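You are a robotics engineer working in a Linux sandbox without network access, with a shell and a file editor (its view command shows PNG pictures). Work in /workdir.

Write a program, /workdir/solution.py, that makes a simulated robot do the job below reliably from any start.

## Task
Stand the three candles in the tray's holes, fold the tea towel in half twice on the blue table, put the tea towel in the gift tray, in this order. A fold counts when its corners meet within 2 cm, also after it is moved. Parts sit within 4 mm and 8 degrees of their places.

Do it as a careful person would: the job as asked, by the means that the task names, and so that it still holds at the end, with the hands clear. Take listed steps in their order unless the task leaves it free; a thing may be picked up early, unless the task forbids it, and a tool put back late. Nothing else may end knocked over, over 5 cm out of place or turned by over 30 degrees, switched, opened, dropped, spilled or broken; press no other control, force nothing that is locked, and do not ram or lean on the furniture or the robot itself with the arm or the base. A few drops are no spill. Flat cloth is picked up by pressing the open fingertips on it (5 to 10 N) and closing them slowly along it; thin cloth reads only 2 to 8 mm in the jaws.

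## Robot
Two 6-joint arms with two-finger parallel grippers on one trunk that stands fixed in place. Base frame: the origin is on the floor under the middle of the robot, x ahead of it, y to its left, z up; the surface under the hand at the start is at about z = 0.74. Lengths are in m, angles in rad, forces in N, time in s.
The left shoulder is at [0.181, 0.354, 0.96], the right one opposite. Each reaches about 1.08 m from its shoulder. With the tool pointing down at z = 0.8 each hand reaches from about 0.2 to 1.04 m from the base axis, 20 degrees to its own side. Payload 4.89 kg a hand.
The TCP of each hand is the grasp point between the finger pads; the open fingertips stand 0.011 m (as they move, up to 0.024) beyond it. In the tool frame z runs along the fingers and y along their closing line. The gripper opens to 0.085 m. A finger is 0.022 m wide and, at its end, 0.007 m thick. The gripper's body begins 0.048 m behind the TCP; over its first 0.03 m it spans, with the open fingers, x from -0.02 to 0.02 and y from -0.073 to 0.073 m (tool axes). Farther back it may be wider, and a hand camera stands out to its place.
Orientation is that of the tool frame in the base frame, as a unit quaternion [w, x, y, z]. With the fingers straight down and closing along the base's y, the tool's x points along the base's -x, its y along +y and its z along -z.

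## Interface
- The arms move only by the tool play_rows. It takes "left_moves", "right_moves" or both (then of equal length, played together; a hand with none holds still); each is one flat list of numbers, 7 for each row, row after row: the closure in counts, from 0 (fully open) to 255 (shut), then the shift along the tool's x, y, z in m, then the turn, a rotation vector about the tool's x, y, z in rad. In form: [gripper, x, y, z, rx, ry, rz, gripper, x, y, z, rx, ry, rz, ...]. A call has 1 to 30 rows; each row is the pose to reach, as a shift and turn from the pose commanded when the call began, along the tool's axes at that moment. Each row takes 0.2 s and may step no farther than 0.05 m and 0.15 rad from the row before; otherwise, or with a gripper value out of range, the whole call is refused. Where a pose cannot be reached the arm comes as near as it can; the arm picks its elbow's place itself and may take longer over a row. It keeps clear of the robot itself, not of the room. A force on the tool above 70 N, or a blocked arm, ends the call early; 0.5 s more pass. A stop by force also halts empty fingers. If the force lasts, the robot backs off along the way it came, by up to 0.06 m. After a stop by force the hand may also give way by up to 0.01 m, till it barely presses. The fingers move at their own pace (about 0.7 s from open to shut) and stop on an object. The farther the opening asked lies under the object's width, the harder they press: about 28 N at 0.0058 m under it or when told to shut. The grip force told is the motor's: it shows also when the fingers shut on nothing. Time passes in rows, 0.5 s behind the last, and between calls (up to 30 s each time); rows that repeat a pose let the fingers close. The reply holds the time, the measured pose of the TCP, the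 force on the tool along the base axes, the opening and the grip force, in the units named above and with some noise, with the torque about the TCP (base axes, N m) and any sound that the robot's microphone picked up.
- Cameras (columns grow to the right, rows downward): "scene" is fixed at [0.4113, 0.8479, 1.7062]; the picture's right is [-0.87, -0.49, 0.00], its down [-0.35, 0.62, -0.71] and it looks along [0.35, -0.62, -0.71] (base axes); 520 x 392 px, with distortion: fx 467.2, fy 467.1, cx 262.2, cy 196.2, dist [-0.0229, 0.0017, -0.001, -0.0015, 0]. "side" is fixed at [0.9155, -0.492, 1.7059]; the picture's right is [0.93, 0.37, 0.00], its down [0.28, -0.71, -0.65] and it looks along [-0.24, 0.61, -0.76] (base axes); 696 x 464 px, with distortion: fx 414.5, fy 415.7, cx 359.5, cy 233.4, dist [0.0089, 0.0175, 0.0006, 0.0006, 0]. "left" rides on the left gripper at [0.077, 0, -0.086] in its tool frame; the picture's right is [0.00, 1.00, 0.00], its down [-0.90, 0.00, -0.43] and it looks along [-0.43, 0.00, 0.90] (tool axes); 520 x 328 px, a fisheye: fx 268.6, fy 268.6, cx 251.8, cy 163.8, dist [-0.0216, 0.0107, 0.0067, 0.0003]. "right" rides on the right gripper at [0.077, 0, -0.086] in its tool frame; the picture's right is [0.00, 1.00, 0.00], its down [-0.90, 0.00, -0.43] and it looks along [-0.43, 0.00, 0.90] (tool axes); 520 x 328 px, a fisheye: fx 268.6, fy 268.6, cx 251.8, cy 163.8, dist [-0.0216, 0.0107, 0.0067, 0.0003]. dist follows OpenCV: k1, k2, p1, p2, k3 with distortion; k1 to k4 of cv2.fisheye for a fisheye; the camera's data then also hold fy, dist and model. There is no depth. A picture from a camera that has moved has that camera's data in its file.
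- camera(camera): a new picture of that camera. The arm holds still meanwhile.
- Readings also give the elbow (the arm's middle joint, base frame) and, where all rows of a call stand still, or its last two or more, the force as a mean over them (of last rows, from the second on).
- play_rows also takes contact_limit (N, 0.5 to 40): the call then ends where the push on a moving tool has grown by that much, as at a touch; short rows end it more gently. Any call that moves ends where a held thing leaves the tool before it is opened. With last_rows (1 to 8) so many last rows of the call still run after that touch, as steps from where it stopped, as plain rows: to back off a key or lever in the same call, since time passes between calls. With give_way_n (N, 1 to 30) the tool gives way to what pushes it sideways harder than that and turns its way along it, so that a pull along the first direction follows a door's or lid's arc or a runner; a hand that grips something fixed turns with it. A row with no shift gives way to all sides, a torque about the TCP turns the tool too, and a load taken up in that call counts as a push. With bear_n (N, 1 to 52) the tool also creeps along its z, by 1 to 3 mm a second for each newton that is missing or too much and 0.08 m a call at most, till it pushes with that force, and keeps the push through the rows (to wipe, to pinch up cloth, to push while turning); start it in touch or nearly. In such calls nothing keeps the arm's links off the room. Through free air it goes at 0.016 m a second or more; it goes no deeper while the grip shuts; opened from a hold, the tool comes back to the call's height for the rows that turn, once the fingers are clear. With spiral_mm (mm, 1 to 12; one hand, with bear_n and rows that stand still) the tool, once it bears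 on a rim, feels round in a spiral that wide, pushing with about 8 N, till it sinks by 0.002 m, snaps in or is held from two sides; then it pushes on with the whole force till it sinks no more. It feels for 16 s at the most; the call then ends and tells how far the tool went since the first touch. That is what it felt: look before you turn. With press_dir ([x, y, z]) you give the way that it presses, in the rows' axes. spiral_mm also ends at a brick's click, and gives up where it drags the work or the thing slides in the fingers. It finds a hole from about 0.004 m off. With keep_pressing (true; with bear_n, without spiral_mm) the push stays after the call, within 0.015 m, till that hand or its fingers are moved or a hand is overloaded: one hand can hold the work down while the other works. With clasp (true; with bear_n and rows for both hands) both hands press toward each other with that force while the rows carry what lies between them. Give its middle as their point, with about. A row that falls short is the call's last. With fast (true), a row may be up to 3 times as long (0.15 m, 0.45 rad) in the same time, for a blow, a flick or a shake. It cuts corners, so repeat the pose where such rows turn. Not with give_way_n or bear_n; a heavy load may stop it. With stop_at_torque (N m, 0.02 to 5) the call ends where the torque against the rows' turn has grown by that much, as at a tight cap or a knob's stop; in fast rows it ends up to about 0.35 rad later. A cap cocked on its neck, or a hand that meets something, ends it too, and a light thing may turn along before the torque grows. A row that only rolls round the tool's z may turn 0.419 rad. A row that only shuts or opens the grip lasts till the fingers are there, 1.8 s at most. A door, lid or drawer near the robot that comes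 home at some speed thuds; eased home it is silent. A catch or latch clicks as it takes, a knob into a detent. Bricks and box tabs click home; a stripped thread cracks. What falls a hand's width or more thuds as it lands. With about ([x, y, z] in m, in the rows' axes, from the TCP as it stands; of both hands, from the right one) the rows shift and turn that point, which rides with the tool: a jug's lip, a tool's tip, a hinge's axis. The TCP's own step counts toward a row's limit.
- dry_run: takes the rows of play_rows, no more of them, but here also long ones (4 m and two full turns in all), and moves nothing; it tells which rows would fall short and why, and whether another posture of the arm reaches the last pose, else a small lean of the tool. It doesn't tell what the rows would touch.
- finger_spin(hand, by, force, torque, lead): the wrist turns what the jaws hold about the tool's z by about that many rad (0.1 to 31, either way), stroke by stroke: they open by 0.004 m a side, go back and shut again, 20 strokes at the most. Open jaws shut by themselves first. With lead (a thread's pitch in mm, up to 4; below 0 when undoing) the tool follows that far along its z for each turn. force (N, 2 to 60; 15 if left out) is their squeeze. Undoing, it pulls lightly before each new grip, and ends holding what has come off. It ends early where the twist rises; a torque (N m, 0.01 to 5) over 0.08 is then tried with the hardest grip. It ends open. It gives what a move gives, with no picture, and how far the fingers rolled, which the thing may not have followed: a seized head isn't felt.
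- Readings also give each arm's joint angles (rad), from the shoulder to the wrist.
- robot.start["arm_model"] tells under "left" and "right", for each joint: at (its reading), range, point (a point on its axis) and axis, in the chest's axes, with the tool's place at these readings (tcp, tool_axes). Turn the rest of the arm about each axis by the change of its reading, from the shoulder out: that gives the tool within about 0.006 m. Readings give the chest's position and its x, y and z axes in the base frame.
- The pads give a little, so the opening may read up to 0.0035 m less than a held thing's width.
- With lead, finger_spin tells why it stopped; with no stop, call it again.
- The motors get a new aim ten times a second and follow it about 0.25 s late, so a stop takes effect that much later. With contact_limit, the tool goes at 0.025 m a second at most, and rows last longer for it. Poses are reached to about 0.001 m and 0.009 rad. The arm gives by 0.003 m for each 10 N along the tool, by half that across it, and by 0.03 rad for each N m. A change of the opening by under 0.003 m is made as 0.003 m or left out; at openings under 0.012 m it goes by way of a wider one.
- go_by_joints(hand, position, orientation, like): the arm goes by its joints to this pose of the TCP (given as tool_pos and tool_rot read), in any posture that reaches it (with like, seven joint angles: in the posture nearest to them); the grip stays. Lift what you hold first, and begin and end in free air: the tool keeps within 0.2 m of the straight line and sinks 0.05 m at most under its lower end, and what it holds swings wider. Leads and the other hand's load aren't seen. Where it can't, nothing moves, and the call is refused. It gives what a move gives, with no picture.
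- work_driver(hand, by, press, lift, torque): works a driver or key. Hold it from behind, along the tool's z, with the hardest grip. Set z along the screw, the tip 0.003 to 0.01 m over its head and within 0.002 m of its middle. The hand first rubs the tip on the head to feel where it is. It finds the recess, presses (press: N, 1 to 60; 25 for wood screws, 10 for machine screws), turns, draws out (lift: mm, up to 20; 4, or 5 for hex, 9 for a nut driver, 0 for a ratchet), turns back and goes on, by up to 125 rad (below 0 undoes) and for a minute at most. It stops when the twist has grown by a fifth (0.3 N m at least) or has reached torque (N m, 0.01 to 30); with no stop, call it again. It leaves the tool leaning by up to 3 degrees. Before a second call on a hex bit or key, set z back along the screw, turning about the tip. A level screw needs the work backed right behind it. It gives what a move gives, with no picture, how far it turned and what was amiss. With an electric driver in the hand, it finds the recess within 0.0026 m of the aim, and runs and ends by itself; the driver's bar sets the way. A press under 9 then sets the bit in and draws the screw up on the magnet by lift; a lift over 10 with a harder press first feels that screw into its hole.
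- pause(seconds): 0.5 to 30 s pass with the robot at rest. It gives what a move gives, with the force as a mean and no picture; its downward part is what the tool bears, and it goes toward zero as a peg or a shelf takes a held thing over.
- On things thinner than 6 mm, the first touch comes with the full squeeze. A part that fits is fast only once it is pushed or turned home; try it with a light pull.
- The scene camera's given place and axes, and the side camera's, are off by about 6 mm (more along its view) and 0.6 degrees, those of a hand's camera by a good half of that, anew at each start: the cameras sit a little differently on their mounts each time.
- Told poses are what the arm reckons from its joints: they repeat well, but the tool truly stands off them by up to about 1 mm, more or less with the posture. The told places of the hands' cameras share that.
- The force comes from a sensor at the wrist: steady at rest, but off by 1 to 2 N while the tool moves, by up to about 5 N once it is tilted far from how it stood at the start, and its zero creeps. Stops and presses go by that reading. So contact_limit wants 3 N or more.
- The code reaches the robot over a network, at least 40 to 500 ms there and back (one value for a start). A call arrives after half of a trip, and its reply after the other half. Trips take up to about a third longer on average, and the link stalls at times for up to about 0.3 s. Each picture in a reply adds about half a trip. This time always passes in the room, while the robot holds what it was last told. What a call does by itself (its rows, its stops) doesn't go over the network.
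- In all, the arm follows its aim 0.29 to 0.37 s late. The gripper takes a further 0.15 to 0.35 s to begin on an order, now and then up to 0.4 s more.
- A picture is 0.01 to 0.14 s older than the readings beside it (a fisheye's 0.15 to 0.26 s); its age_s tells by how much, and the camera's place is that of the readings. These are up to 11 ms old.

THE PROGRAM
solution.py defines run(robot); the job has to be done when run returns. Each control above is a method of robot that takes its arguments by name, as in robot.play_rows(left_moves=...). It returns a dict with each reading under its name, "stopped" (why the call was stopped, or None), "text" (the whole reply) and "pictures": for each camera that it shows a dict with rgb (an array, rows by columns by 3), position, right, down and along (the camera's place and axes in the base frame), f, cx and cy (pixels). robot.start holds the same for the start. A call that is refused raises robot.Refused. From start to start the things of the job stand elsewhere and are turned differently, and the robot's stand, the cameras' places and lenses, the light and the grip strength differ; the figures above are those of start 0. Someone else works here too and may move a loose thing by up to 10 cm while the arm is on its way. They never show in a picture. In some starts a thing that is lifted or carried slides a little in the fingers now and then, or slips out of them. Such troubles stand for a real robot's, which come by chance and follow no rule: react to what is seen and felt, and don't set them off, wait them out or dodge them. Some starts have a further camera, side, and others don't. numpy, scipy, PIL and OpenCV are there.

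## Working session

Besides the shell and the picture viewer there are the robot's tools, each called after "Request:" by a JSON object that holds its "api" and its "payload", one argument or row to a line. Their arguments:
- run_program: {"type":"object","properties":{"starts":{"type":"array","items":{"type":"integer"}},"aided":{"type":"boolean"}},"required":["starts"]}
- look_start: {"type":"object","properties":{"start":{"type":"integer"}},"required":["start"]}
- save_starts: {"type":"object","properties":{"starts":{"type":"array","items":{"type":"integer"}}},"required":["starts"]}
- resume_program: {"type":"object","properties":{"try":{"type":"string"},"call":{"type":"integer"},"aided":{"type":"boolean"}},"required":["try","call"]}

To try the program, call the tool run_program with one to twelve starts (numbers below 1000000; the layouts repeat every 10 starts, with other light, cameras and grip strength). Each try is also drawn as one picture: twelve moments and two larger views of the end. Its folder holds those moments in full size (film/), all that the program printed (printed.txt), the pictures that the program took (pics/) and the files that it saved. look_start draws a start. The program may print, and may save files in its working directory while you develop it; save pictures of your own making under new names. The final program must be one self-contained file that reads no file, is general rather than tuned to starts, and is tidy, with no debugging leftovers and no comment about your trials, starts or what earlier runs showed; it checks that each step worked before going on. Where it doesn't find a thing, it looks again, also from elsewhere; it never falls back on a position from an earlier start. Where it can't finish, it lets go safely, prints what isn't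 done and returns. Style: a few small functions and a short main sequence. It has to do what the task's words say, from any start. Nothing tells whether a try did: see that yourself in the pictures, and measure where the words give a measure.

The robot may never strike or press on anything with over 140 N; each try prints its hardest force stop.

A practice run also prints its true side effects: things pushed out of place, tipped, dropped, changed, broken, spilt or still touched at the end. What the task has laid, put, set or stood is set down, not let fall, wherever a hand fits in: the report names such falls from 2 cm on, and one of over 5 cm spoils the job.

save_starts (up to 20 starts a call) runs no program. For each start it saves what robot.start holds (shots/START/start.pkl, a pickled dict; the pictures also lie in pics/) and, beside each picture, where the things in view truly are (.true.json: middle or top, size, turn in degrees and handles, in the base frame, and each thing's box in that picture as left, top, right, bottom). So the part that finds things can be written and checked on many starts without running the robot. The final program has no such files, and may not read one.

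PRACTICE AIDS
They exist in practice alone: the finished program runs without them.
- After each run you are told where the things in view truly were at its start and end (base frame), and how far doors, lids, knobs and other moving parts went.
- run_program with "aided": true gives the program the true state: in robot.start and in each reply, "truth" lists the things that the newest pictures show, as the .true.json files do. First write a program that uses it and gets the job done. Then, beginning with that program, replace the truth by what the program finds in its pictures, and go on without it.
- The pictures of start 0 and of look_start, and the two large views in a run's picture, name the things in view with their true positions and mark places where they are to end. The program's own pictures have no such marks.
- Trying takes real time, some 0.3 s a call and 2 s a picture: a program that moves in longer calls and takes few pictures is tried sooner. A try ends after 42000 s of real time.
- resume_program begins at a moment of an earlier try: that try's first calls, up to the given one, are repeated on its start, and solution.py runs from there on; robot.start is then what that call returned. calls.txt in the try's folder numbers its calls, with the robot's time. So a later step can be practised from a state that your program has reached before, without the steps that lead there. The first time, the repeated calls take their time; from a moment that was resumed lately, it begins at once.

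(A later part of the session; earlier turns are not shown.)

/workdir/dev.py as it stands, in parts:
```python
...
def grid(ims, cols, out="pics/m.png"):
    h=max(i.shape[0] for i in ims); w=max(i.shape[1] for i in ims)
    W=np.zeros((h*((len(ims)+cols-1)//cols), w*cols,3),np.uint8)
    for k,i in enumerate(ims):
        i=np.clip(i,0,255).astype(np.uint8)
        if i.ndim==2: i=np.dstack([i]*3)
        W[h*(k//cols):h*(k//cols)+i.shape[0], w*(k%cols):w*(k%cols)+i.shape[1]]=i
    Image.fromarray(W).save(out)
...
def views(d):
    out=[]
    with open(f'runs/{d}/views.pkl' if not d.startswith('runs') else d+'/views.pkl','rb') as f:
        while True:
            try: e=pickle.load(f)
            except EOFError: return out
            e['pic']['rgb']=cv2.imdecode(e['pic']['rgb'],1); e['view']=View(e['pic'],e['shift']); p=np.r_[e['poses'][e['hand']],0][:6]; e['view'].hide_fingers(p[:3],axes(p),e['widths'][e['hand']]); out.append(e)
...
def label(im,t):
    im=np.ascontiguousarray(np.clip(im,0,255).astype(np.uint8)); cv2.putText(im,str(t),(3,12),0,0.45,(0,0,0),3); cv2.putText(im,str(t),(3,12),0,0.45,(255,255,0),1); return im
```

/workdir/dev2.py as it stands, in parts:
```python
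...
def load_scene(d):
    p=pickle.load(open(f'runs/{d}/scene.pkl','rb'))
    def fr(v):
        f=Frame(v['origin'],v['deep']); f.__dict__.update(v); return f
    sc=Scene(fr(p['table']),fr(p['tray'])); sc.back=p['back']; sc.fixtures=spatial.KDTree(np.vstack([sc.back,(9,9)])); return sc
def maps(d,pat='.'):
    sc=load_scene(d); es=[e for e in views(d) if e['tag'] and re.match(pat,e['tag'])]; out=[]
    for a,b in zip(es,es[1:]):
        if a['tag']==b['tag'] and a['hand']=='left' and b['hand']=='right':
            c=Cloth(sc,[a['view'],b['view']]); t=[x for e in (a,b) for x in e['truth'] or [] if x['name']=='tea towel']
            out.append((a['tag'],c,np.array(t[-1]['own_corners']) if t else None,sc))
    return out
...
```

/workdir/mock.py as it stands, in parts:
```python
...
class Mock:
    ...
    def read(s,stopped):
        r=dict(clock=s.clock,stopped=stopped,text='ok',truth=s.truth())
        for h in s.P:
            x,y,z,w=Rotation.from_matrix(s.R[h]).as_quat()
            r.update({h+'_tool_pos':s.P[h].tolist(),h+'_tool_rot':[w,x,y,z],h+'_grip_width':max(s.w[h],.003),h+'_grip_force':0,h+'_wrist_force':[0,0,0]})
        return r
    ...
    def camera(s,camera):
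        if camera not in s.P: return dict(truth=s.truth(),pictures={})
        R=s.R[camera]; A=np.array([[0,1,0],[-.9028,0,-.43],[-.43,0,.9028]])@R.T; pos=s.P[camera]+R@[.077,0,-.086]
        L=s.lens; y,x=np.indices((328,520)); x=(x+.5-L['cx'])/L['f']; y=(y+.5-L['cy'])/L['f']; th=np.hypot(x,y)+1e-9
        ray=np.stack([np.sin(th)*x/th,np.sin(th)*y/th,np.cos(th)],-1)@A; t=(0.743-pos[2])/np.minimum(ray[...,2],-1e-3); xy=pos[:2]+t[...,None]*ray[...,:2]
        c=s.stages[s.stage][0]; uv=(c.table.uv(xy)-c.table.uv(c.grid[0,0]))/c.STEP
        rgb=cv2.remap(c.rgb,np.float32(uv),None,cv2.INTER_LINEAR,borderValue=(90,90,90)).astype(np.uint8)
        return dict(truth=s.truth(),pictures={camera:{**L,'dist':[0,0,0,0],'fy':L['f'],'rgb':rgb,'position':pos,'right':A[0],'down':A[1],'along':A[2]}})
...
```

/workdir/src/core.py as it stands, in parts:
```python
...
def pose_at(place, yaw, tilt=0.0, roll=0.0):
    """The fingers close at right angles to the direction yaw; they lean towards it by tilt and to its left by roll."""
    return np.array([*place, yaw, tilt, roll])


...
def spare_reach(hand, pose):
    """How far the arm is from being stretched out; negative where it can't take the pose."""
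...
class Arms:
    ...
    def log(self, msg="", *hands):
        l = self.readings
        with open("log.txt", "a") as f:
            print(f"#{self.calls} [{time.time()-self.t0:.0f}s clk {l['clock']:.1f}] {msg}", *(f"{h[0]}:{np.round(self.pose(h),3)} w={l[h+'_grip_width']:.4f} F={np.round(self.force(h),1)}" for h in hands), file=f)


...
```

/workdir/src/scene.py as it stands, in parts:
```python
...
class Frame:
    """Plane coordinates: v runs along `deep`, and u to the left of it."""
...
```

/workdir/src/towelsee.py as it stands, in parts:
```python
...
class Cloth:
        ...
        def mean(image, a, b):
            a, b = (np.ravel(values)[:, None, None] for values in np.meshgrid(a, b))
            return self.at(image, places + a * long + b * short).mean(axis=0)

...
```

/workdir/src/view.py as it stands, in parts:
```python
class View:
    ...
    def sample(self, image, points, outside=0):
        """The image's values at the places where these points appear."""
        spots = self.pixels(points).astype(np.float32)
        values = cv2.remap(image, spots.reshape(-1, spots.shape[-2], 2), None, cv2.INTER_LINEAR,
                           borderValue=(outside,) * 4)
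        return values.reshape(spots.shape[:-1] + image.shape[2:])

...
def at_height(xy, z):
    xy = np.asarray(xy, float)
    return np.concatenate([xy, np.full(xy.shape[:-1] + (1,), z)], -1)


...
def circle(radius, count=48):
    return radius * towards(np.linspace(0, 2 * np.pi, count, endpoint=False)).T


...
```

```bash
cd /workdir && cat > brief.py <<'E'
import re,sys,glob
for d in sorted(glob.glob(f'runs/{sys.argv[1]}')):
    L=open(d+'/log.txt').read().split('\n'); i=[k for k,l in enumerate(L) if 'CANDLES' in l]
    out=[]
    for l in L[(i[0] if i else 0):]:
        b=re.sub(r'^#\d+ \[.*?\] ','',l)
        w=','.join(f"{float(x)*1000:.0f}" for h,x in re.findall(r'([lr]):\[.*?\] w=([0-9.]+)',b))
        if b.startswith('laid'): out.append('dn'+w)
        elif b.startswith('taut'): out.append('T'+b.split()[1][1:]+b.split()[2][0])
        elif b.startswith('chosen'): out.append(b[7:].replace('0.','.'))
        elif b.startswith('SHORT'): out.append('LEFT' if 'left the' in b else 'SHORT'+b.split()[1][1:])
        elif b.startswith('share'): out.append('\n   ['+b[6:].replace('corners ','').replace(' depths None','').replace('0.','.').replace(', ',' ')+']')
        elif b.startswith(('CANDLES','STRIP','!')): out.append(b[:14])
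    print(d[5:],' '.join(out))
E
python3 brief.py '011_*'; tail -qn1 runs/011_*/log.txt | cut -c1-24
```

```text
011_start61 CANDLES True 
   [.25 [.76]] l3:.76/4 SHORT.008 dn3 
   [.46 []] l3:.42/45 r1:.51/45 SHORT.009 T.438T dn4,4 
   [.54 [.98 .71]] l3:.49/7 r2:.71/2 T.363T dn3,3 
   [.76 [.99 .93] depths [268 271 254]] T.461T dn2,3 STRIP two dept SHORT.010 SHORT.011 dn4
011_start63 CANDLES True 
   [.26 []] l0:.54/2 dn3 
   [.34 []] l0:.49/48 r2:.56/1 SHORT.008 T.461T dn3,4 
   [.61 [.89 .88 .79]] l3:.89/2 r2:.79/1 T.417T dn3,3 
   [.88 [.92 .84 .73] depths [344 306 288]] T.473T dn3,3 STRIP two dept SHORT.010 dn4
011_start64 CANDLES False 
   [.23 []] l0:.59/16 dn2 
   [.38 []] l0:.45/37 r2:.50/83 T.415T dn3,4 
   [.57 [.85]] l3:.85/0 r2:.48/77 T.399T dn3,4 
   [.50 [.93]] l0:.42/26 r2:.93/0 T.435T dn2,4 
   [.44 [.85 .78]]
011_start65 CANDLES True 
   [.22 []] l3:.54/49 SHORT.009 dn3 
   [.41 [.94 .73]] l3:.38/28 r1:.73/38 SHORT.008 T.433T dn5,4 
   [.57 [.99 .98 .72]] l0:.99/3 r1:.72/47 T.402T dn2,4 
   [.43 [.9 .81]] l3:.90/2 r1:.44/60 T.480T dn2,4 
   [.30 [.85 .7]] l0:.70/7 r1:.60/14 T.360T dn3,6 
   [.20 []] l3:.60/4 r1:.60/5 T.361T dn4,7 
   [.19 []] l0:.60/12 r1:.57/2 T.362T dn12,5 
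   [.26 []] l3:.55/3 r1:.52/6 T.403T dn4,4 
   [.27 [.94]]
011_start66 CANDLES True 
   [.25 []] l0:.49/14 dn12 
   [.41 [.97 .75]] l0:.54/33 r2:.97/65 SHORT.008 T.402T dn6,3 
   [.62 [.97 .85] depths [120 213 251]] l3:.85/4 r2:.97/4 T.406T dn3,2 
   [.77 [.98 .96] depths [200 271 179]] l0:.98/5 r1:.96/4 T.407T dn2,2 
   [.76 [.97 .81]] l3:.97/3 r1:.50/37 T.447T dn3,4 
   [.54 [.94 .78]] l3:.48/8 r2:.94/4 T.388T dn4,3 
   [.73 [.96 .94 .81]] l0:.96/4 r1:.81/4 T.398T dn3,3 
   [.76 [.88]] l3:.88/3 r2:.53/34 T.369T dn2,3 
   [.77 [.9 .89 .85] depths [177 269 272]]
011_start67 CANDLES True 
   [.23 []] l0:.55/12 dn3 
   [.36 []] l0:.42/37 r2:.53/7 T.455T dn3,3 
   [.57 [.98 .79]] l3:.79/2 r2:.59/2 T.437T dn3,2 
   [.38 [.9 .84]] l0:.90/55 r2:.51/7 T.448T dn4,3 
   [.31 [.75 .72]] l3:.75/3 r2:.56/50 T.373T dn3,6 
   [.34 [.87]] l0:.87/2 r2:.43/68 T.464T dn3,4 
   [.25 []] l0:.44/24 r1:.55/6 T.375T dn3,4 
   [.36 [.98]] l0:.51/6 r2:.98/5 T.482T dn3,3 
   [.58 [.93 .87]]
011_start68 CANDLES True 
   [.24 []] l0:.57/7 dn3 
   [.41 [.81]] l0:.81/13 r2:.51/2 T.500T dn3,2 
   [.59 [.89 .76]] l3:.89/0 r2:.57/5 T.382T dn2,2 
   [.86 [.94 .87 .75] depths [318 298 281]] T.479T dn3,3 STRIP quarter  SHORT.011 SHORT.012 dn6
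011_start69 CANDLES True 
   [.26 [.74]] l3:.74/2 dn3 
   [.51 [.96]] l3:.54/2 r2:.60/135 T.399T dn3,3 
   [.60 [1.0]] l0:1.00/3 r1:.39/19 T.608F dn2,0 
   [.24 []] l0:.55/39 dn4 
   [.36 [.71]] l0:.35/68 r2:.71/2 T.478T dn4,4 
   [.56 [.97 .96]] l3:.97/3 r2:.46/41 T.379T dn3,3 
   [.41 [.79]] l0:.60/9 r2:.57/2 T.510T dn5,3 
   [.28 [.96]] l3:.96/4 r2:.60/2 T.397T dn3,2 
   [.34 [.94]]
011_start70 CANDLES True 
   [.23 []] l0:.46/11 dn3 
   [.38 []] l0:.60/10 r2:.57/2 T.432T dn4,3 
   [.56 [.97]] l3:.97/6 r2:.46/5 T.420T dn3,3 
   [.59 [.96 .83 .79]] l3:.79/50 r1:.96/3 T.527T dn4,3 
   [.56 [.96 .84]] l3:.51/58 r2:.96/4 SHORT.383 SHORT.370 T.607F dn3,0 
   [.24 [.99]] l2:.99/1 dn2 
   [.37 []] l2:.51/1 r3:.59/141 T.429T dn3,10 
   [.49 [.92]] l2:.48/45 r0:.92/2 T.505T dn6,3 
   [.41 [.9]]
011_start71 CANDLES True 
   [.25 [.75]] l3:.75/4 dn2 
   [.34 []] l3:.44/5 r1:.45/116 SHORT.009 T.411T dn4,5 
   [.49 []] l3:.53/2 r2:.43/5 T.385T dn3,3 
   [.81 [.94]] l3:.38/29 r1:.94/4 T.473T dn2,2 
   [.56 [.92 .78 .77] depths [285 156 56]] l3:.78/4 r2:.77/6 T.425T dn4,2 
   [.38 [.8 .79]] r0:.80/5 SHORT.009 dn2 
   [.39 [.74]] l2:.74/33 r0:.50/2 SHORT.009 T.433T dn3,2 
   [.64 [.77]] l2:.50/1 r3:.77/58 T.407T dn9,3 
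   [.71 [.95]]
011_start72 CANDLES True 
   [.24 []] l0:.50/34 SHORT.008 dn4 
   [.32 []] l0:.34/48 r2:.60/4 T.508T dn3,2 
   [.58 [.81 .8 .79]] l3:.79/4 r2:.81/6 T.607F dn3,0 
   [.24 []] l2:.55/3 dn4 
   [.24 []] l2:.29/91 r1:.49/15 T.255T dn5,3 
   [.29 [.94 .82]] l3:.94/2 dn5 
   [.37 []] l3:.48/3 r1:.46/19 T.447T dn5,4 
   [.49 [.97 .96]] l0:.96/1 r1:.54/44 T.383T dn2,4 SHORT.010 
   [.78 [.97 .93] depths [189 267 292]]
011_start73 CANDLES True 
   [.25 []] l0:.50/9 SHORT.009 dn3 
   [.37 []] l0:.53/7 r2:.52/4 SHORT.009 T.390T dn4,2 
   [.56 [.99 .86]] l0:.58/41 r2:.86/2 T.508T dn2,0 SHORT.009 
   [.31 []] l3:.48/66 r2:.50/25 T.286T dn4,3 
   [.55 []] l3:.35/33 r1:.44/13 T.360T dn4,3 SHORT.009 
   [.40 [.96]] l0:.60/4 r1:.45/5 T.327T dn4,4 
   [.66 [1.0]] l3:1.00/3 r2:.57/22 T.364T dn3,2 
   [.80 [1.0]] l0:1.00/3 r1:.42/10 LEFT LEFT T.608F dn0,3 
   [.30 []]
#157 [2920s clk 372.5] =
#165 [2955s clk 373.6] =
#203 [2936s clk 464.9] s
#171 [4019s clk 427.9] s
#172 [3898s clk 448.1] s
#162 [3981s clk 417.4] s
#225 [3100s clk 499.9] =
#168 [4121s clk 490.0] s
#189 [3859s clk 472.4] s
#170 [3600s clk 408.1] s
#192 [3674s clk 434.6] s
#181 [3857s clk 434.6] s
```

```bash
cd /workdir && for f in runs/011_*/log.txt; do if grep -q "fold1" $f; then echo $f; awk '/ ends /{p=1} p' $f | grep -v "lifted\|\] laid\|== fold1\|== box" | sed 's/\[[0-9]*s clk [0-9.]*\] //; s/ open .* pairs/ P/; s/, /,/g' | cut -c1-170; fi; done
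```

```text
runs/011_start61/log.txt
#105 ends [array([236.,174.]),array([-249., 176.])] true [[242,-1],[-248,0],[-231,214],[192,225]] off [array([220.,174.]),array([-230., 168.])]
#110 pinched 0.055 l:[ 0.856 -0.109  0.767 -1.25   0.244  0.001] w=0.0031 F=[ 0.1 -0.9  8.4] r:[ 0.99  -0.538  0.767 -1.255  0.241  0.006] w=0.0031 F=[-1.   0.3  7.9]
#110 fold1 [0.23 0.18] 0 room 0.013 reach 0.012 apart 0.21 edge True
#112 taut 0.461 True l:[ 0.82  -0.068  0.977 -2.351 -0.035  0.14 ] w=0.0021 F=[ 0.2  0.8 -0.6] r:[ 0.499 -0.396  0.978 -2.356  0.002 -0.005] w=0.0029 F=[-0.4  0.   0.3]
#121 == strip: [[258,29,0],[-236,2,9],[-246,4,1],[241,8,5]] P [13,28,477,487,495,505]
#121 STRIP two depths [176,174,171,172,182] length 0.507 corners [0.9,0.79,0.75]
#125 SHORT 0.010  r:[ 0.747 -0.313  0.766 -0.795  0.008  0.006] w=0.0047 F=[-0.8 -0.8 22.5]
#125 pinched 0.075 r:[ 0.747 -0.313  0.766 -0.795  0.008  0.006] w=0.0047 F=[-0.8 -0.8 22.5]
#126 == pinch2: [[237,52,0],[-214,29,7],[-223,33,1],[222,28,5]] P [12,28,436,446,451,461]
#127 SHORT 0.011  r:[ 0.742 -0.312  0.767 -0.786 -0.008 -0.001] w=0.0044 F=[ 0.2 -0.3  1.3]
#130 == ridge: [[236,54,0],[-216,29,7],[-226,33,1],[221,30,5]] P [12,28,438,448,453,462]
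#134 clasped 0.07 r:[ 0.699 -0.266  0.77  -0.797 -0.002 -0.005] w=0.0036 F=[ 0.  -0.7  1. ]
#135 == clasp: [[221,45,0],[-199,26,7],[-211,30,1],[214,26,5]] P [15,20,413,421,426,433]
#135 fold2 [-0.01  0.2 ] -90 room 0.058 reach 0.101 apart 1.00 edge False
#137 == hung2: [[-56,-349,46],[-59,-285,60],[-68,-296,45],[-75,-307,48]] P [14,21,30,46,54,65]
#139 == laid2: [[-74,-216,1],[-54,-183,0],[-57,-209,0],[-71,-214,0]] P [3,15,18,26,35,38]
#144 == fold2: [[-74,-217,1],[-54,-183,0],[-57,-209,0],[-71,-214,0]] P [4,15,19,26,35,39]
#146 packet 0.257 0.183 lengths [251,253,240] widths [181,179,177]
#149 scooped  r:[ 0.596 -0.504  0.767 -0.86   0.001  0.055] w=0.0039 F=[-1.5 -1.8  6.5]
#150 == scooped: [[-86,-125,2],[-65,-93,0],[-69,-117,0],[-83,-123,0]] P [4,15,18,25,35,38]
#152 == hung3: [[-87,-275,12],[-21,-220,40],[-65,-244,11],[-72,-246,12]] P [7,34,39,58,63,91]
#157 == tray: [[-84,-203,8],[-38,-209,5],[-67,-210,5],[-79,-210,6]] P [9,12,19,29,41,47]
runs/011_start63/log.txt
#113 ends [array([237.,172.]),array([-243., 174.])] true [[244,0],[-246,0],[-231,341],[214,243]] off [array([221.,172.]),array([-227., 174.])]
#118 pinched 0.055 l:[ 0.882  0.423  0.766  1.439  0.006 -0.002] w=0.0029 F=[-0.2 -1.1  7.9] r:[ 0.825 -0.02   0.766  1.439 -0.001 -0.007] w=0.0032 F=[0.7 0.8 9. ]
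#118 fold1 [0.11 0.2 ] 0 room 0.033 reach 0.016 apart 0.23 edge True
#120 taut 0.473 True l:[ 0.661  0.422  0.975  1.568 -0.004  0.007] w=0.0029 F=[-0.4 -2.2 -0.4] r:[ 0.661 -0.051  0.974  1.564  0.006  0.003] w=0.0026 F=[-0.5  2.5 -0.2]
#129 == strip: [[248,17,0],[-243,3,2],[-251,9,0],[241,3,2]] P [11,16,484,491,492,499]
#129 STRIP two depths [180,176,174,176,178] length 0.504 corners [0.99,0.79,0.77]
#133 SHORT 0.010  r:[0.786 0.189 0.768 0.01  0.204 0.003] w=0.0061 F=[-0.6  0.7 15.5]
#133 pinched 0.075 r:[0.786 0.189 0.768 0.01  0.204 0.003] w=0.0061 F=[-0.6  0.7 15.5]
#134 == pinch2: [[230,48,0],[-223,35,2],[-230,43,0],[225,33,2]] P [11,16,448,453,455,460]
#138 == ridge: [[230,48,0],[-224,36,2],[-231,44,0],[225,33,2]] P [11,16,449,454,456,461]
#142 clasped 0.07 r:[ 0.724  0.186  0.77   0.008 -0.004  0.002] w=0.0035 F=[-0.4  0.5  0.6]
#143 == clasp: [[218,42,1],[-198,28,2],[-212,38,0],[216,28,1]] P [14,17,414,416,428,430]
#143 fold2 [-0.11  0.18] -90 room 0.038 reach 0.037 apart 1.00 edge False
#145 == hung2: [[2,-321,49],[-3,-308,56],[11,-304,40],[7,-309,41]] P [6,15,16,18,21,22]
#147 == laid2: [[-63,-216,2],[-56,-175,0],[-52,-214,0],[-60,-216,2]] P [3,8,11,39,41,42]
#152 == fold2: [[-65,-200,1],[-57,-160,0],[-53,-199,0],[-61,-201,2]] P [4,8,12,39,41,41]
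#154 packet 0.260 0.180 lengths [258,242,259] widths [166,174,176]
#157 scooped  r:[ 0.771 -0.035  0.768 -0.004 -0.     0.056] w=0.0070 F=[ 0.5 -2.4  6.2]
#158 == scooped: [[-78,-122,2],[-69,-83,0],[-66,-122,0],[-74,-124,3]] P [5,9,12,39,40,41]
#160 == hung3: [[-68,-255,31],[-29,-234,37],[-22,-247,1],[-27,-251,4]] P [7,37,39,45,49,55]
#165 == tray: [[-93,-181,6],[-34,-172,5],[-84,-202,5],[-90,-200,6]] P [6,19,23,58,60,63]
runs/011_start68/log.txt
#182 ends [array([245.,172.]),array([-246., 174.])] true [[247,-1],[-244,1],[-245,285],[208,211]] off [array([229.,172.]),array([-230., 174.])]
#187 pinched 0.055 l:[ 0.967  0.414  0.765  1.415 -0.001 -0.004] w=0.0032 F=[-0.2 -0.2  7.8] r:[ 0.893 -0.04   0.765  1.411  0.008 -0.006] w=0.0032 F=[ 0.4 -0.2  9.5]
#187 fold1 [0.09 0.18] 0 room 0.013 reach 0.005 apart 0.24 edge True
#189 taut 0.479 True l:[0.69  0.404 0.976 1.565 0.004 0.007] w=0.0028 F=[-0.4  0.  -0.9] r:[ 0.691 -0.074  0.977  1.568 -0.004  0.01 ] w=0.0028 F=[0.1 0.  0.1]
#198 == strip: [[249,4,5],[-241,5,2],[-249,6,0],[246,7,2]] P [5,8,487,490,495,498]
#198 STRIP quarter depths [182,176,173,174,178] length 0.498 corners [1.0,1.0,0.98,0.97]
#202 SHORT 0.011  r:[ 0.778  0.163  0.766 -0.002  0.08   0.01 ] w=0.0068 F=[-1.2  1.7 15.9]
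#202 pinched 0.075 r:[ 0.778  0.163  0.766 -0.002  0.08   0.01 ] w=0.0068 F=[-1.2  1.7 15.9]
#203 == pinch2: [[225,20,5],[-217,29,2],[-225,31,0],[221,23,2]] P [6,8,438,442,446,450]
#203 fold2 [-0.15  0.16] -90 room 0.012 reach 0.021 apart 1.00 edge False
#204 SHORT 0.012  r:[ 0.783  0.256  1.047 -0.001  0.436  0.396] w=0.0060 F=[-0.1  0.3 -0.3]
#205 == hung2: [[-31,-354,44],[3,-318,41],[40,-326,20],[-2,-336,44]] P [19,34,43,49,50,80]
#207 == laid2: [[-60,-236,0],[-30,-229,0],[15,-258,0],[-35,-229,1]] P [5,26,31,54,58,78]
#212 == fold2: [[-60,-235,0],[-30,-228,0],[15,-257,0],[-35,-228,1]] P [5,26,31,54,58,78]
#214 packet 0.280 0.194 lengths [244,266,248] widths [163,190,183]
#217 scooped  r:[ 0.769 -0.05   0.767 -0.315  0.002  0.061] w=0.0032 F=[-1.  -1.8  8. ]
#218 == scooped: [[-100,-99,0],[-71,-103,0],[-38,-145,0],[-75,-100,1]] P [5,25,29,53,58,77]
#220 == hung3: [[-79,-284,25],[-57,-248,8],[-44,-277,-30],[-58,-275,10]] P [27,27,42,45,50,66]
#225 == tray: [[-99,-192,5],[-66,-210,5],[-56,-223,40],[-75,-208,9]] P [10,29,38,39,39,64]
```

```bash
cd /workdir && cat > t10.py <<'E'
exec(open('dev2.py').read())
# usage: tagregex cols starts...
ims=[]; cols=int(sys.argv[2])
for d in sys.argv[3:]:
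    row=[]
    for t,c,tc,sc in maps(d,sys.argv[1])[:cols]:
        im=np.ascontiguousarray(np.clip(c.rgb,0,255).astype(np.uint8))
        if tc is not None:
            for k,p in enumerate(tc):
                q=np.unravel_index(np.linalg.norm(c.grid-p[:2],axis=-1).argmin(),c.mask.shape); cv2.circle(im,(int(q[1]),int(q[0])),5,[(255,0,0),(0,160,0),(0,0,255),(0,0,0)][k],2)
        r,q=np.argwhere(c.mask).mean(axis=0).astype(int); im=np.pad(im,((200,200),(200,200),(0,0)))
        im=cv2.resize(im[r+200-115:r+200+105,q+200-165:q+200+165][::-1,::-1],None,fx=0.72,fy=0.72,interpolation=cv2.INTER_AREA)
        row.append(label(im,f"{d[9:]} {t} {c.share:.2f}"))
    ims+=row+[row[0]*0]*(cols-len(row))
grid(ims,cols)
E
python3 t10.py 's[1-6]' 6 011_start65 011_start66 011_start67 011_start69 011_start70 011_start73 011_start72
```

```text
(no output)
```

View /workdir/pics/m.png

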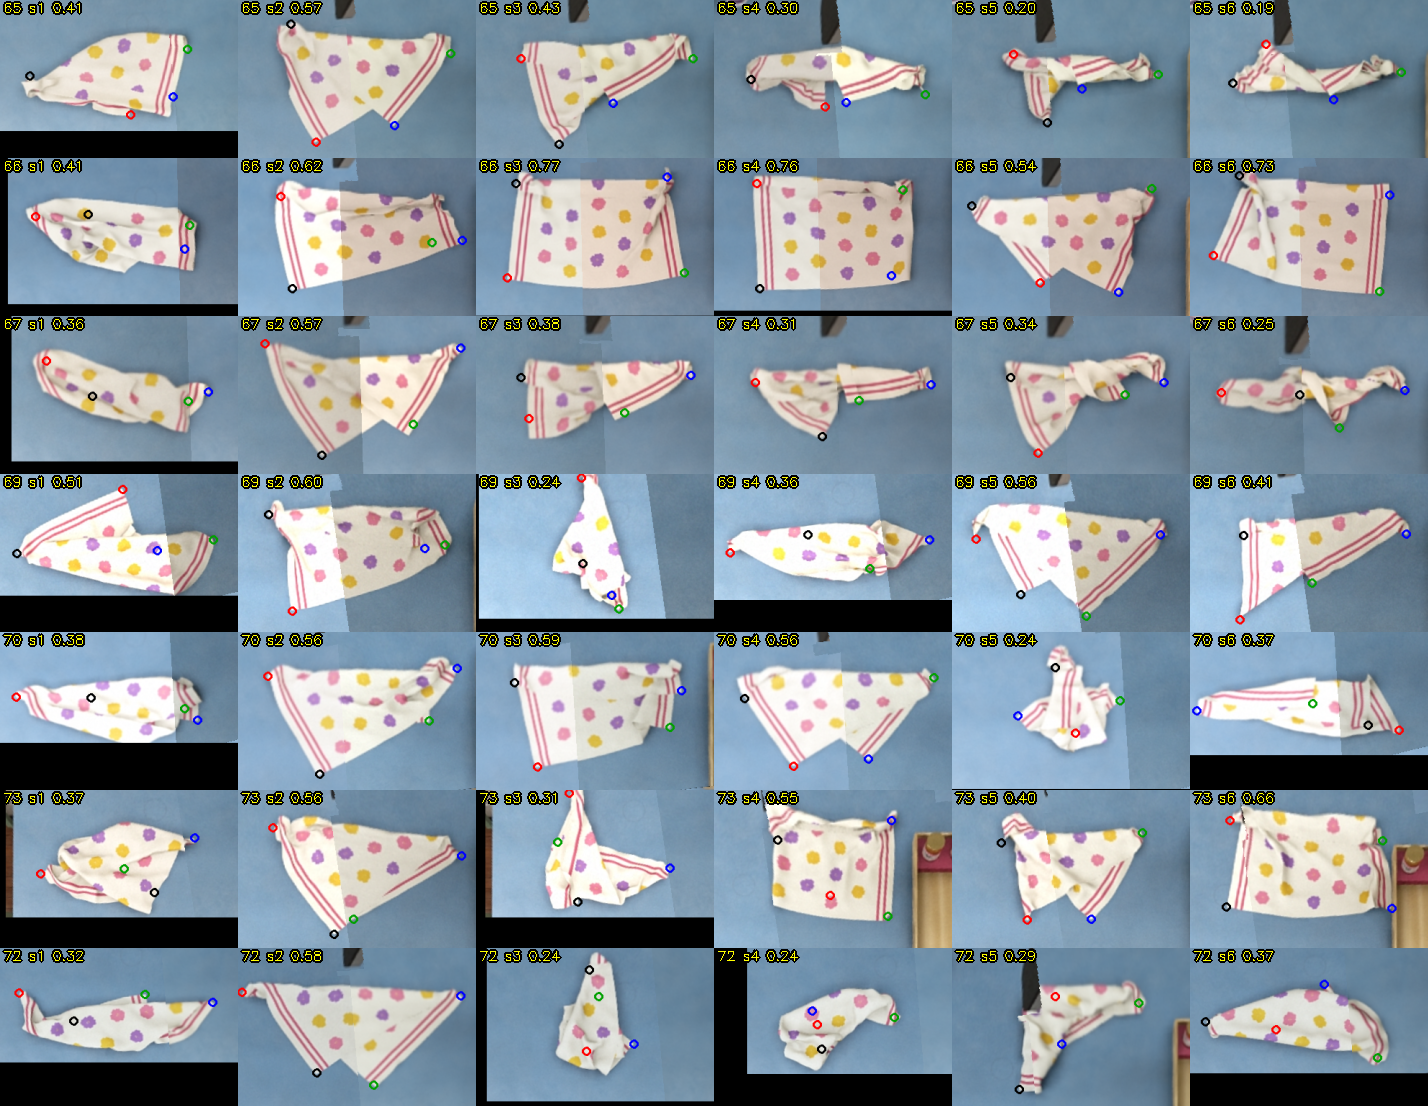

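```bash
cd /workdir && python3 - <<'E'
exec(open('dev2.py').read())
ims=[]
for d in ('011_start61','011_start63','011_start68'):
    es=views(d)
    for tag in ('strip','ridge','packet','tray'):
        e=[e for e in es if e['tag']==tag and e['hand']=='right']
        if not e: ims.append(np.zeros((10,10,3))); continue
        e=e[0]; t=[x for x in e['truth'] if x['name']=='tea towel'][0]; tc=np.array(t['own_corners'])
        sc=load_scene(d); mid=np.array(t['centre'])[:2]
        if tag=='ridge': im=cv2.resize(e['pic']['rgb'][:, 80:440],(340,310))
        else:
            g=Frame(mid,sc.table.deep).grid((-.27,.27),(-.245,.245),.0016)[::-1,::-1] if tag=='strip' else Frame(mid,sc.table.deep).grid((-.17,.17),(-.155,.155),.001)[::-1,::-1]
            im=np.ascontiguousarray(np.clip(e['view'].sample(e['view'].rgb,at_height(g,0.746)),0,255).astype(np.uint8))
            for k,p in enumerate(tc):
                q=np.unravel_index(np.linalg.norm(g-p[:2],axis=-1).argmin(),g.shape[:2]); cv2.circle(im,(int(q[1]),int(q[0])),4,[(255,0,0),(0,160,0),(0,0,255),(0,0,0)][k],1)
        ims.append(label(im,d[9:]+' '+tag))
grid(ims,4)
E
grep -n "SHORT 0.3" -B4 -A1 runs/011_start70/log.txt | cut -c1-330; awk '/CANDLES/{exit} {print}' runs/011_start64/log.txt | sed 's/array//g; s/np.float32//g' | cut -c1-170 | head -24
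```

```text
58-#131 [2180s clk 295.3] laid l:[0.989 0.552 0.773 0.001 0.1   0.016] w=0.0036 F=[-2.2 -0.6  8. ] r:[0.978 0.03  0.773 0.001 0.493 0.244] w=0.0029 F=[-2.4  2.4  0.2]
59-#136 [2246s clk 303.4] == s4: [[770, 421, 744], [1015, 31, 744], [790, 214, 741], [957, 557, 752]] open 0.53 top 0.774 pairs [208, 231, 290, 382, 461, 529]
60-#136 [2246s clk 303.4] share 0.56 corners [0.96, 0.84] depths None
61-#136 [2246s clk 303.4] chosen l3:0.51/58 r2:0.96/4
62:#137 [2251s clk 305.6] SHORT 0.383  l:[ 0.78   0.533  1.112 -0.006  0.112 -0.002] w=0.0601 F=[ 0.2 -0.1  0.7]
63:#137 [2251s clk 305.6] SHORT 0.370  r:[ 0.764  0.038  1.116 -0.303  0.074  0.007] w=0.0605 F=[-0.8  0.2 -0.2]
64-#141 [2446s clk 334.6] pinched 0.06 l:[ 0.985  0.542  0.766 -0.444  0.123  0.001] w=0.0032 F=[-0.5 -0.2 10.5] r:[ 0.766  0.052  1.084 -0.437  0.04   0.015] w=0.0000 F=[-0.3  0.2 -0.2]
#5 [26s clk 9.8] holes [(([ 1.058 , -0.4375]), (0.8023774)), (([ 1.0583, -0.3643]), (0.8357296)), (([ 1.059 , -0.2905]), (0.6331716))]
#10 [55s clk 22.7] grasp [0.7671 0.1824 0.799  0.7056 0.45   0.    ] r:[0.767 0.182 0.8   0.704 0.45  0.002] w=0.0439 F=[-0.1  0.6 -0.2]
#11 [82s clk 29.8] carried to [ 1.058  -0.4375] top 0.802 r:[ 1.058 -0.437  0.859 -0.017  0.446 -0.002] w=0.0439 F=[ 0.1  0.8 -3.1]
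#13 [101s clk 34.0] lowered stopped in row 2 (right hand): the force r:[ 1.058 -0.438  0.806 -0.016  0.446 -0.   ] w=0.0439 F=[ 0.9  0.8 -1. ]
#17 [119s clk 38.5] holes [(([ 1.0566, -0.4379]), (0.17765312)), (([ 1.0582, -0.3645]), (0.8360773)), (([ 1.0587, -0.2906]), (0.591054))]
#22 [160s clk 51.2] grasp [ 0.8263  0.3715  0.799  -0.0632  0.      0.    ] l:[ 0.826  0.371  0.799 -0.068 -0.002 -0.002] w=0.0437 F=[0.  0.4 0.6]
#23 [174s clk 54.0] carried to [0.765 0.14 ] top 0.775 l:[ 0.764  0.14   0.833 -0.378  0.001 -0.004] w=0.0437 F=[ 0.1  0.4 -2. ]
#24 [187s clk 56.9] lowered stopped in row 1 (left hand): the force  l:[ 0.765  0.139  0.799 -0.378  0.001 -0.004] w=0.0437 F=[-0.2  0.   0.4]
#31 [244s clk 73.3] grasp [0.7657 0.1381 0.799  0.6692 0.45   0.    ] r:[0.766 0.138 0.799 0.67  0.454 0.002] w=0.0439 F=[-0.1  0.7  0.2]
#32 [276s clk 79.5] carried to [ 1.0582 -0.3645] top 0.802 r:[ 1.058 -0.365  0.858  0.054  0.45   0.004] w=0.0444 F=[-0.6  2.2 -1.7]
#34 [304s clk 84.7] PUT BACK
#35 [313s clk 86.6] lowered stopped in row 1 (right hand): the force r:[0.766 0.138 0.823 0.669 0.451 0.001] w=0.0437 F=[0.9 1.2 0.8]
#41 [345s clk 95.6] holes [(([ 1.1158, -0.571 ]), (0.17781962)), (([ 1.1194, -0.4975]), (0.74572086)), (([ 1.1222, -0.4241]), (0.55076736))]
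#44 [365s clk 100.5] candles [([0.7694, 0.1479]), ([0.9214, 0.364 ])]
#50 [404s clk 113.7] holes [(([ 1.1163, -0.5704]), (0.17549668)), (([ 1.1198, -0.4966]), (0.7777405)), (([ 1.1227, -0.4227]), (0.57002646))]
#53 [421s clk 117.7] candles [([0.7703, 0.1492]), ([0.9215, 0.3643])]
#59 [460s clk 130.5] holes [(([ 1.1157, -0.5706]), (0.19021626)), (([ 1.1193, -0.497 ]), (0.7980483)), (([ 1.1222, -0.4233]), (0.55665964))]
#62 [477s clk 135.1] candles [([0.9222, 0.3641]), ([0.7712, 0.1485])]
#68 [514s clk 146.9] holes [(([ 1.1158, -0.5706]), (0.19615312)), (([ 1.119 , -0.4969]), (0.7861924)), (([ 1.122 , -0.4235]), (0.58851093))]
#71 [531s clk 150.7] candles [([0.9223, 0.3643]), ([0.7719, 0.1499])]
#77 [565s clk 162.0] holes [(([ 1.1158, -0.5702]), (0.18509878)), (([ 1.1192, -0.4968]), (0.7413013)), (([ 1.1223, -0.4233]), (0.57884604))]
#80 [581s clk 166.1] candles [([0.7701, 0.1479]), ([0.9215, 0.3643])]
#86 [631s clk 180.1] holes [(([ 1.1157, -0.5704]), (0.18542027)), (([ 1.119 , -0.4968]), (0.77128124)), (([ 1.1221, -0.4233]), (0.57022697))]
#89 [649s clk 184.1] candles [([0.7702, 0.1492]), ([0.9217, 0.3641])]
```

View /workdir/pics/m.png

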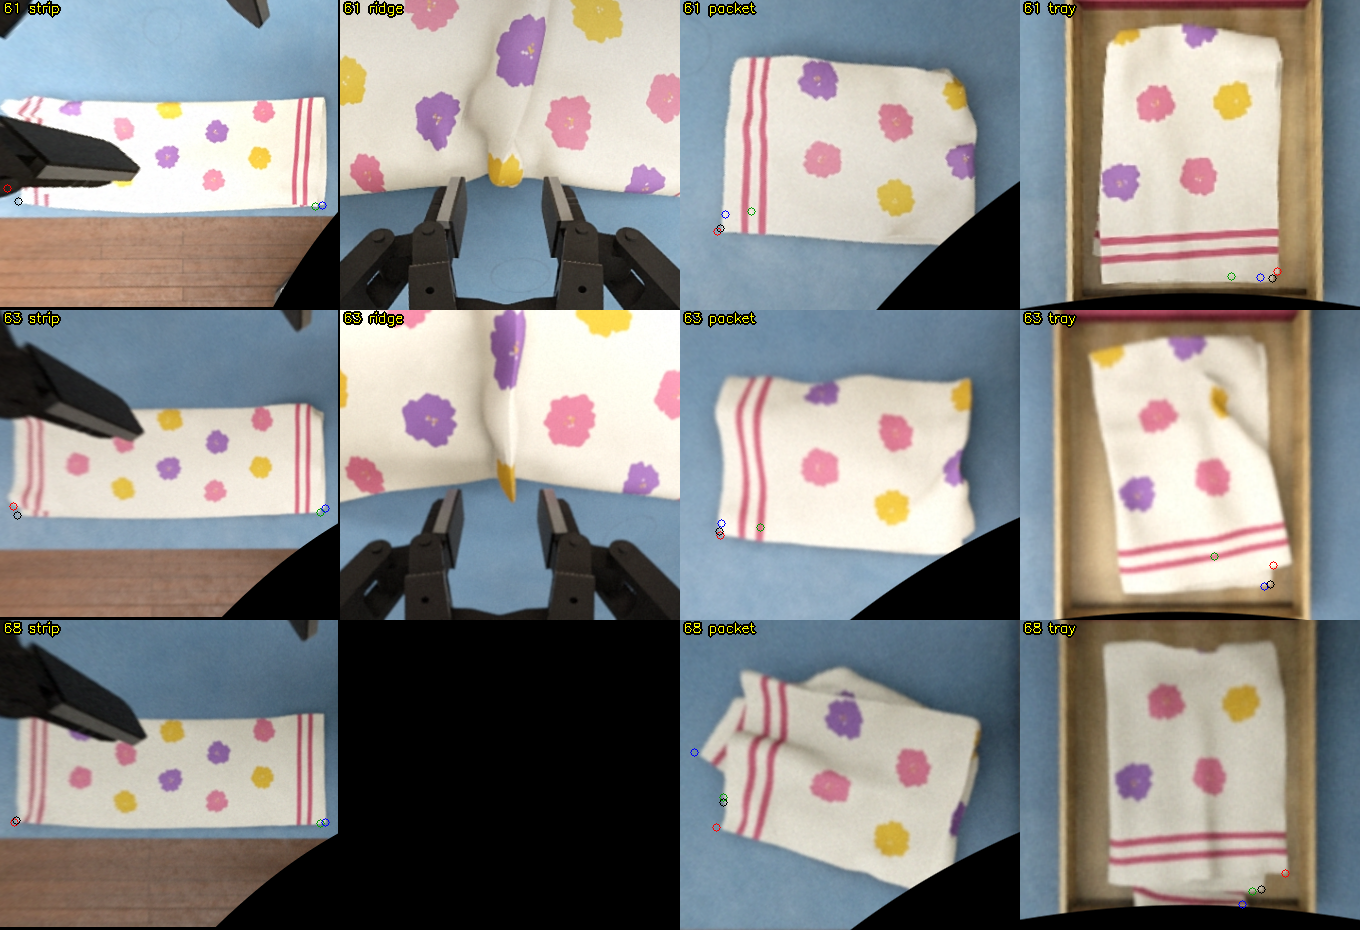

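```bash
cd /workdir && sed -n '136,140p' runs/011_start70/calls.txt | cut -c1-420; python3 - <<'E'
exec(open('dev2.py').read())
for z in (0.804,0.88):
  print(z,[ (t, round(max(r for r in np.arange(0.8,1.2,0.002) if spare_reach('right',pose_at((0.06+r,-0.42,z),0,t))>0.008),3)) for t in (0,.2,.4,.6,.7,.8,.9,1.0,1.1)])
E
```

```text
136 303.7 s camera
137 305.6 s play_rows
138 323.0 s play_rows
139 325.3 s play_rows
140 327.1 s play_rows
0.804 [(0, np.float64(0.914)), (0.2, np.float64(0.962)), (0.4, np.float64(1.004)), (0.6, np.float64(1.038)), (0.7, np.float64(1.05)), (0.8, np.float64(1.06)), (0.9, np.float64(1.066)), (1.0, np.float64(1.07)), (1.1, np.float64(1.068))]
0.88 [(0, np.float64(0.902)), (0.2, np.float64(0.952)), (0.4, np.float64(0.998)), (0.6, np.float64(1.034)), (0.7, np.float64(1.05)), (0.8, np.float64(1.062)), (0.9, np.float64(1.07)), (1.0, np.float64(1.076)), (1.1, np.float64(1.078))]
```

```bash
cd /workdir; ls; wc -l src/*.py exp.py; cat build.sh
```

```text
brief.py
build.sh
dev.py
dev2.py
exp.py
kin_check.py
mock.py
mont.py
pics
rig.py
runs
shots
solution.py
src
start0
t1.py
t10.py
t2.py
t3.py
t4.py
t5.py
t6.py
t7.py
t8.py
t9.py
  304 src/candles.py
  222 src/core.py
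  175 src/scene.py
  293 src/towel.py
  108 src/towelsee.py
  112 src/view.py
  150 exp.py
 1364 total
#!/bin/bash
cd /workdir; cat src/core.py src/view.py src/scene.py src/candles.py src/towelsee.py src/towel.py ${1:-exp.py} > solution.py; python3 -c "import runpy; runpy.run_path('solution.py')"
```

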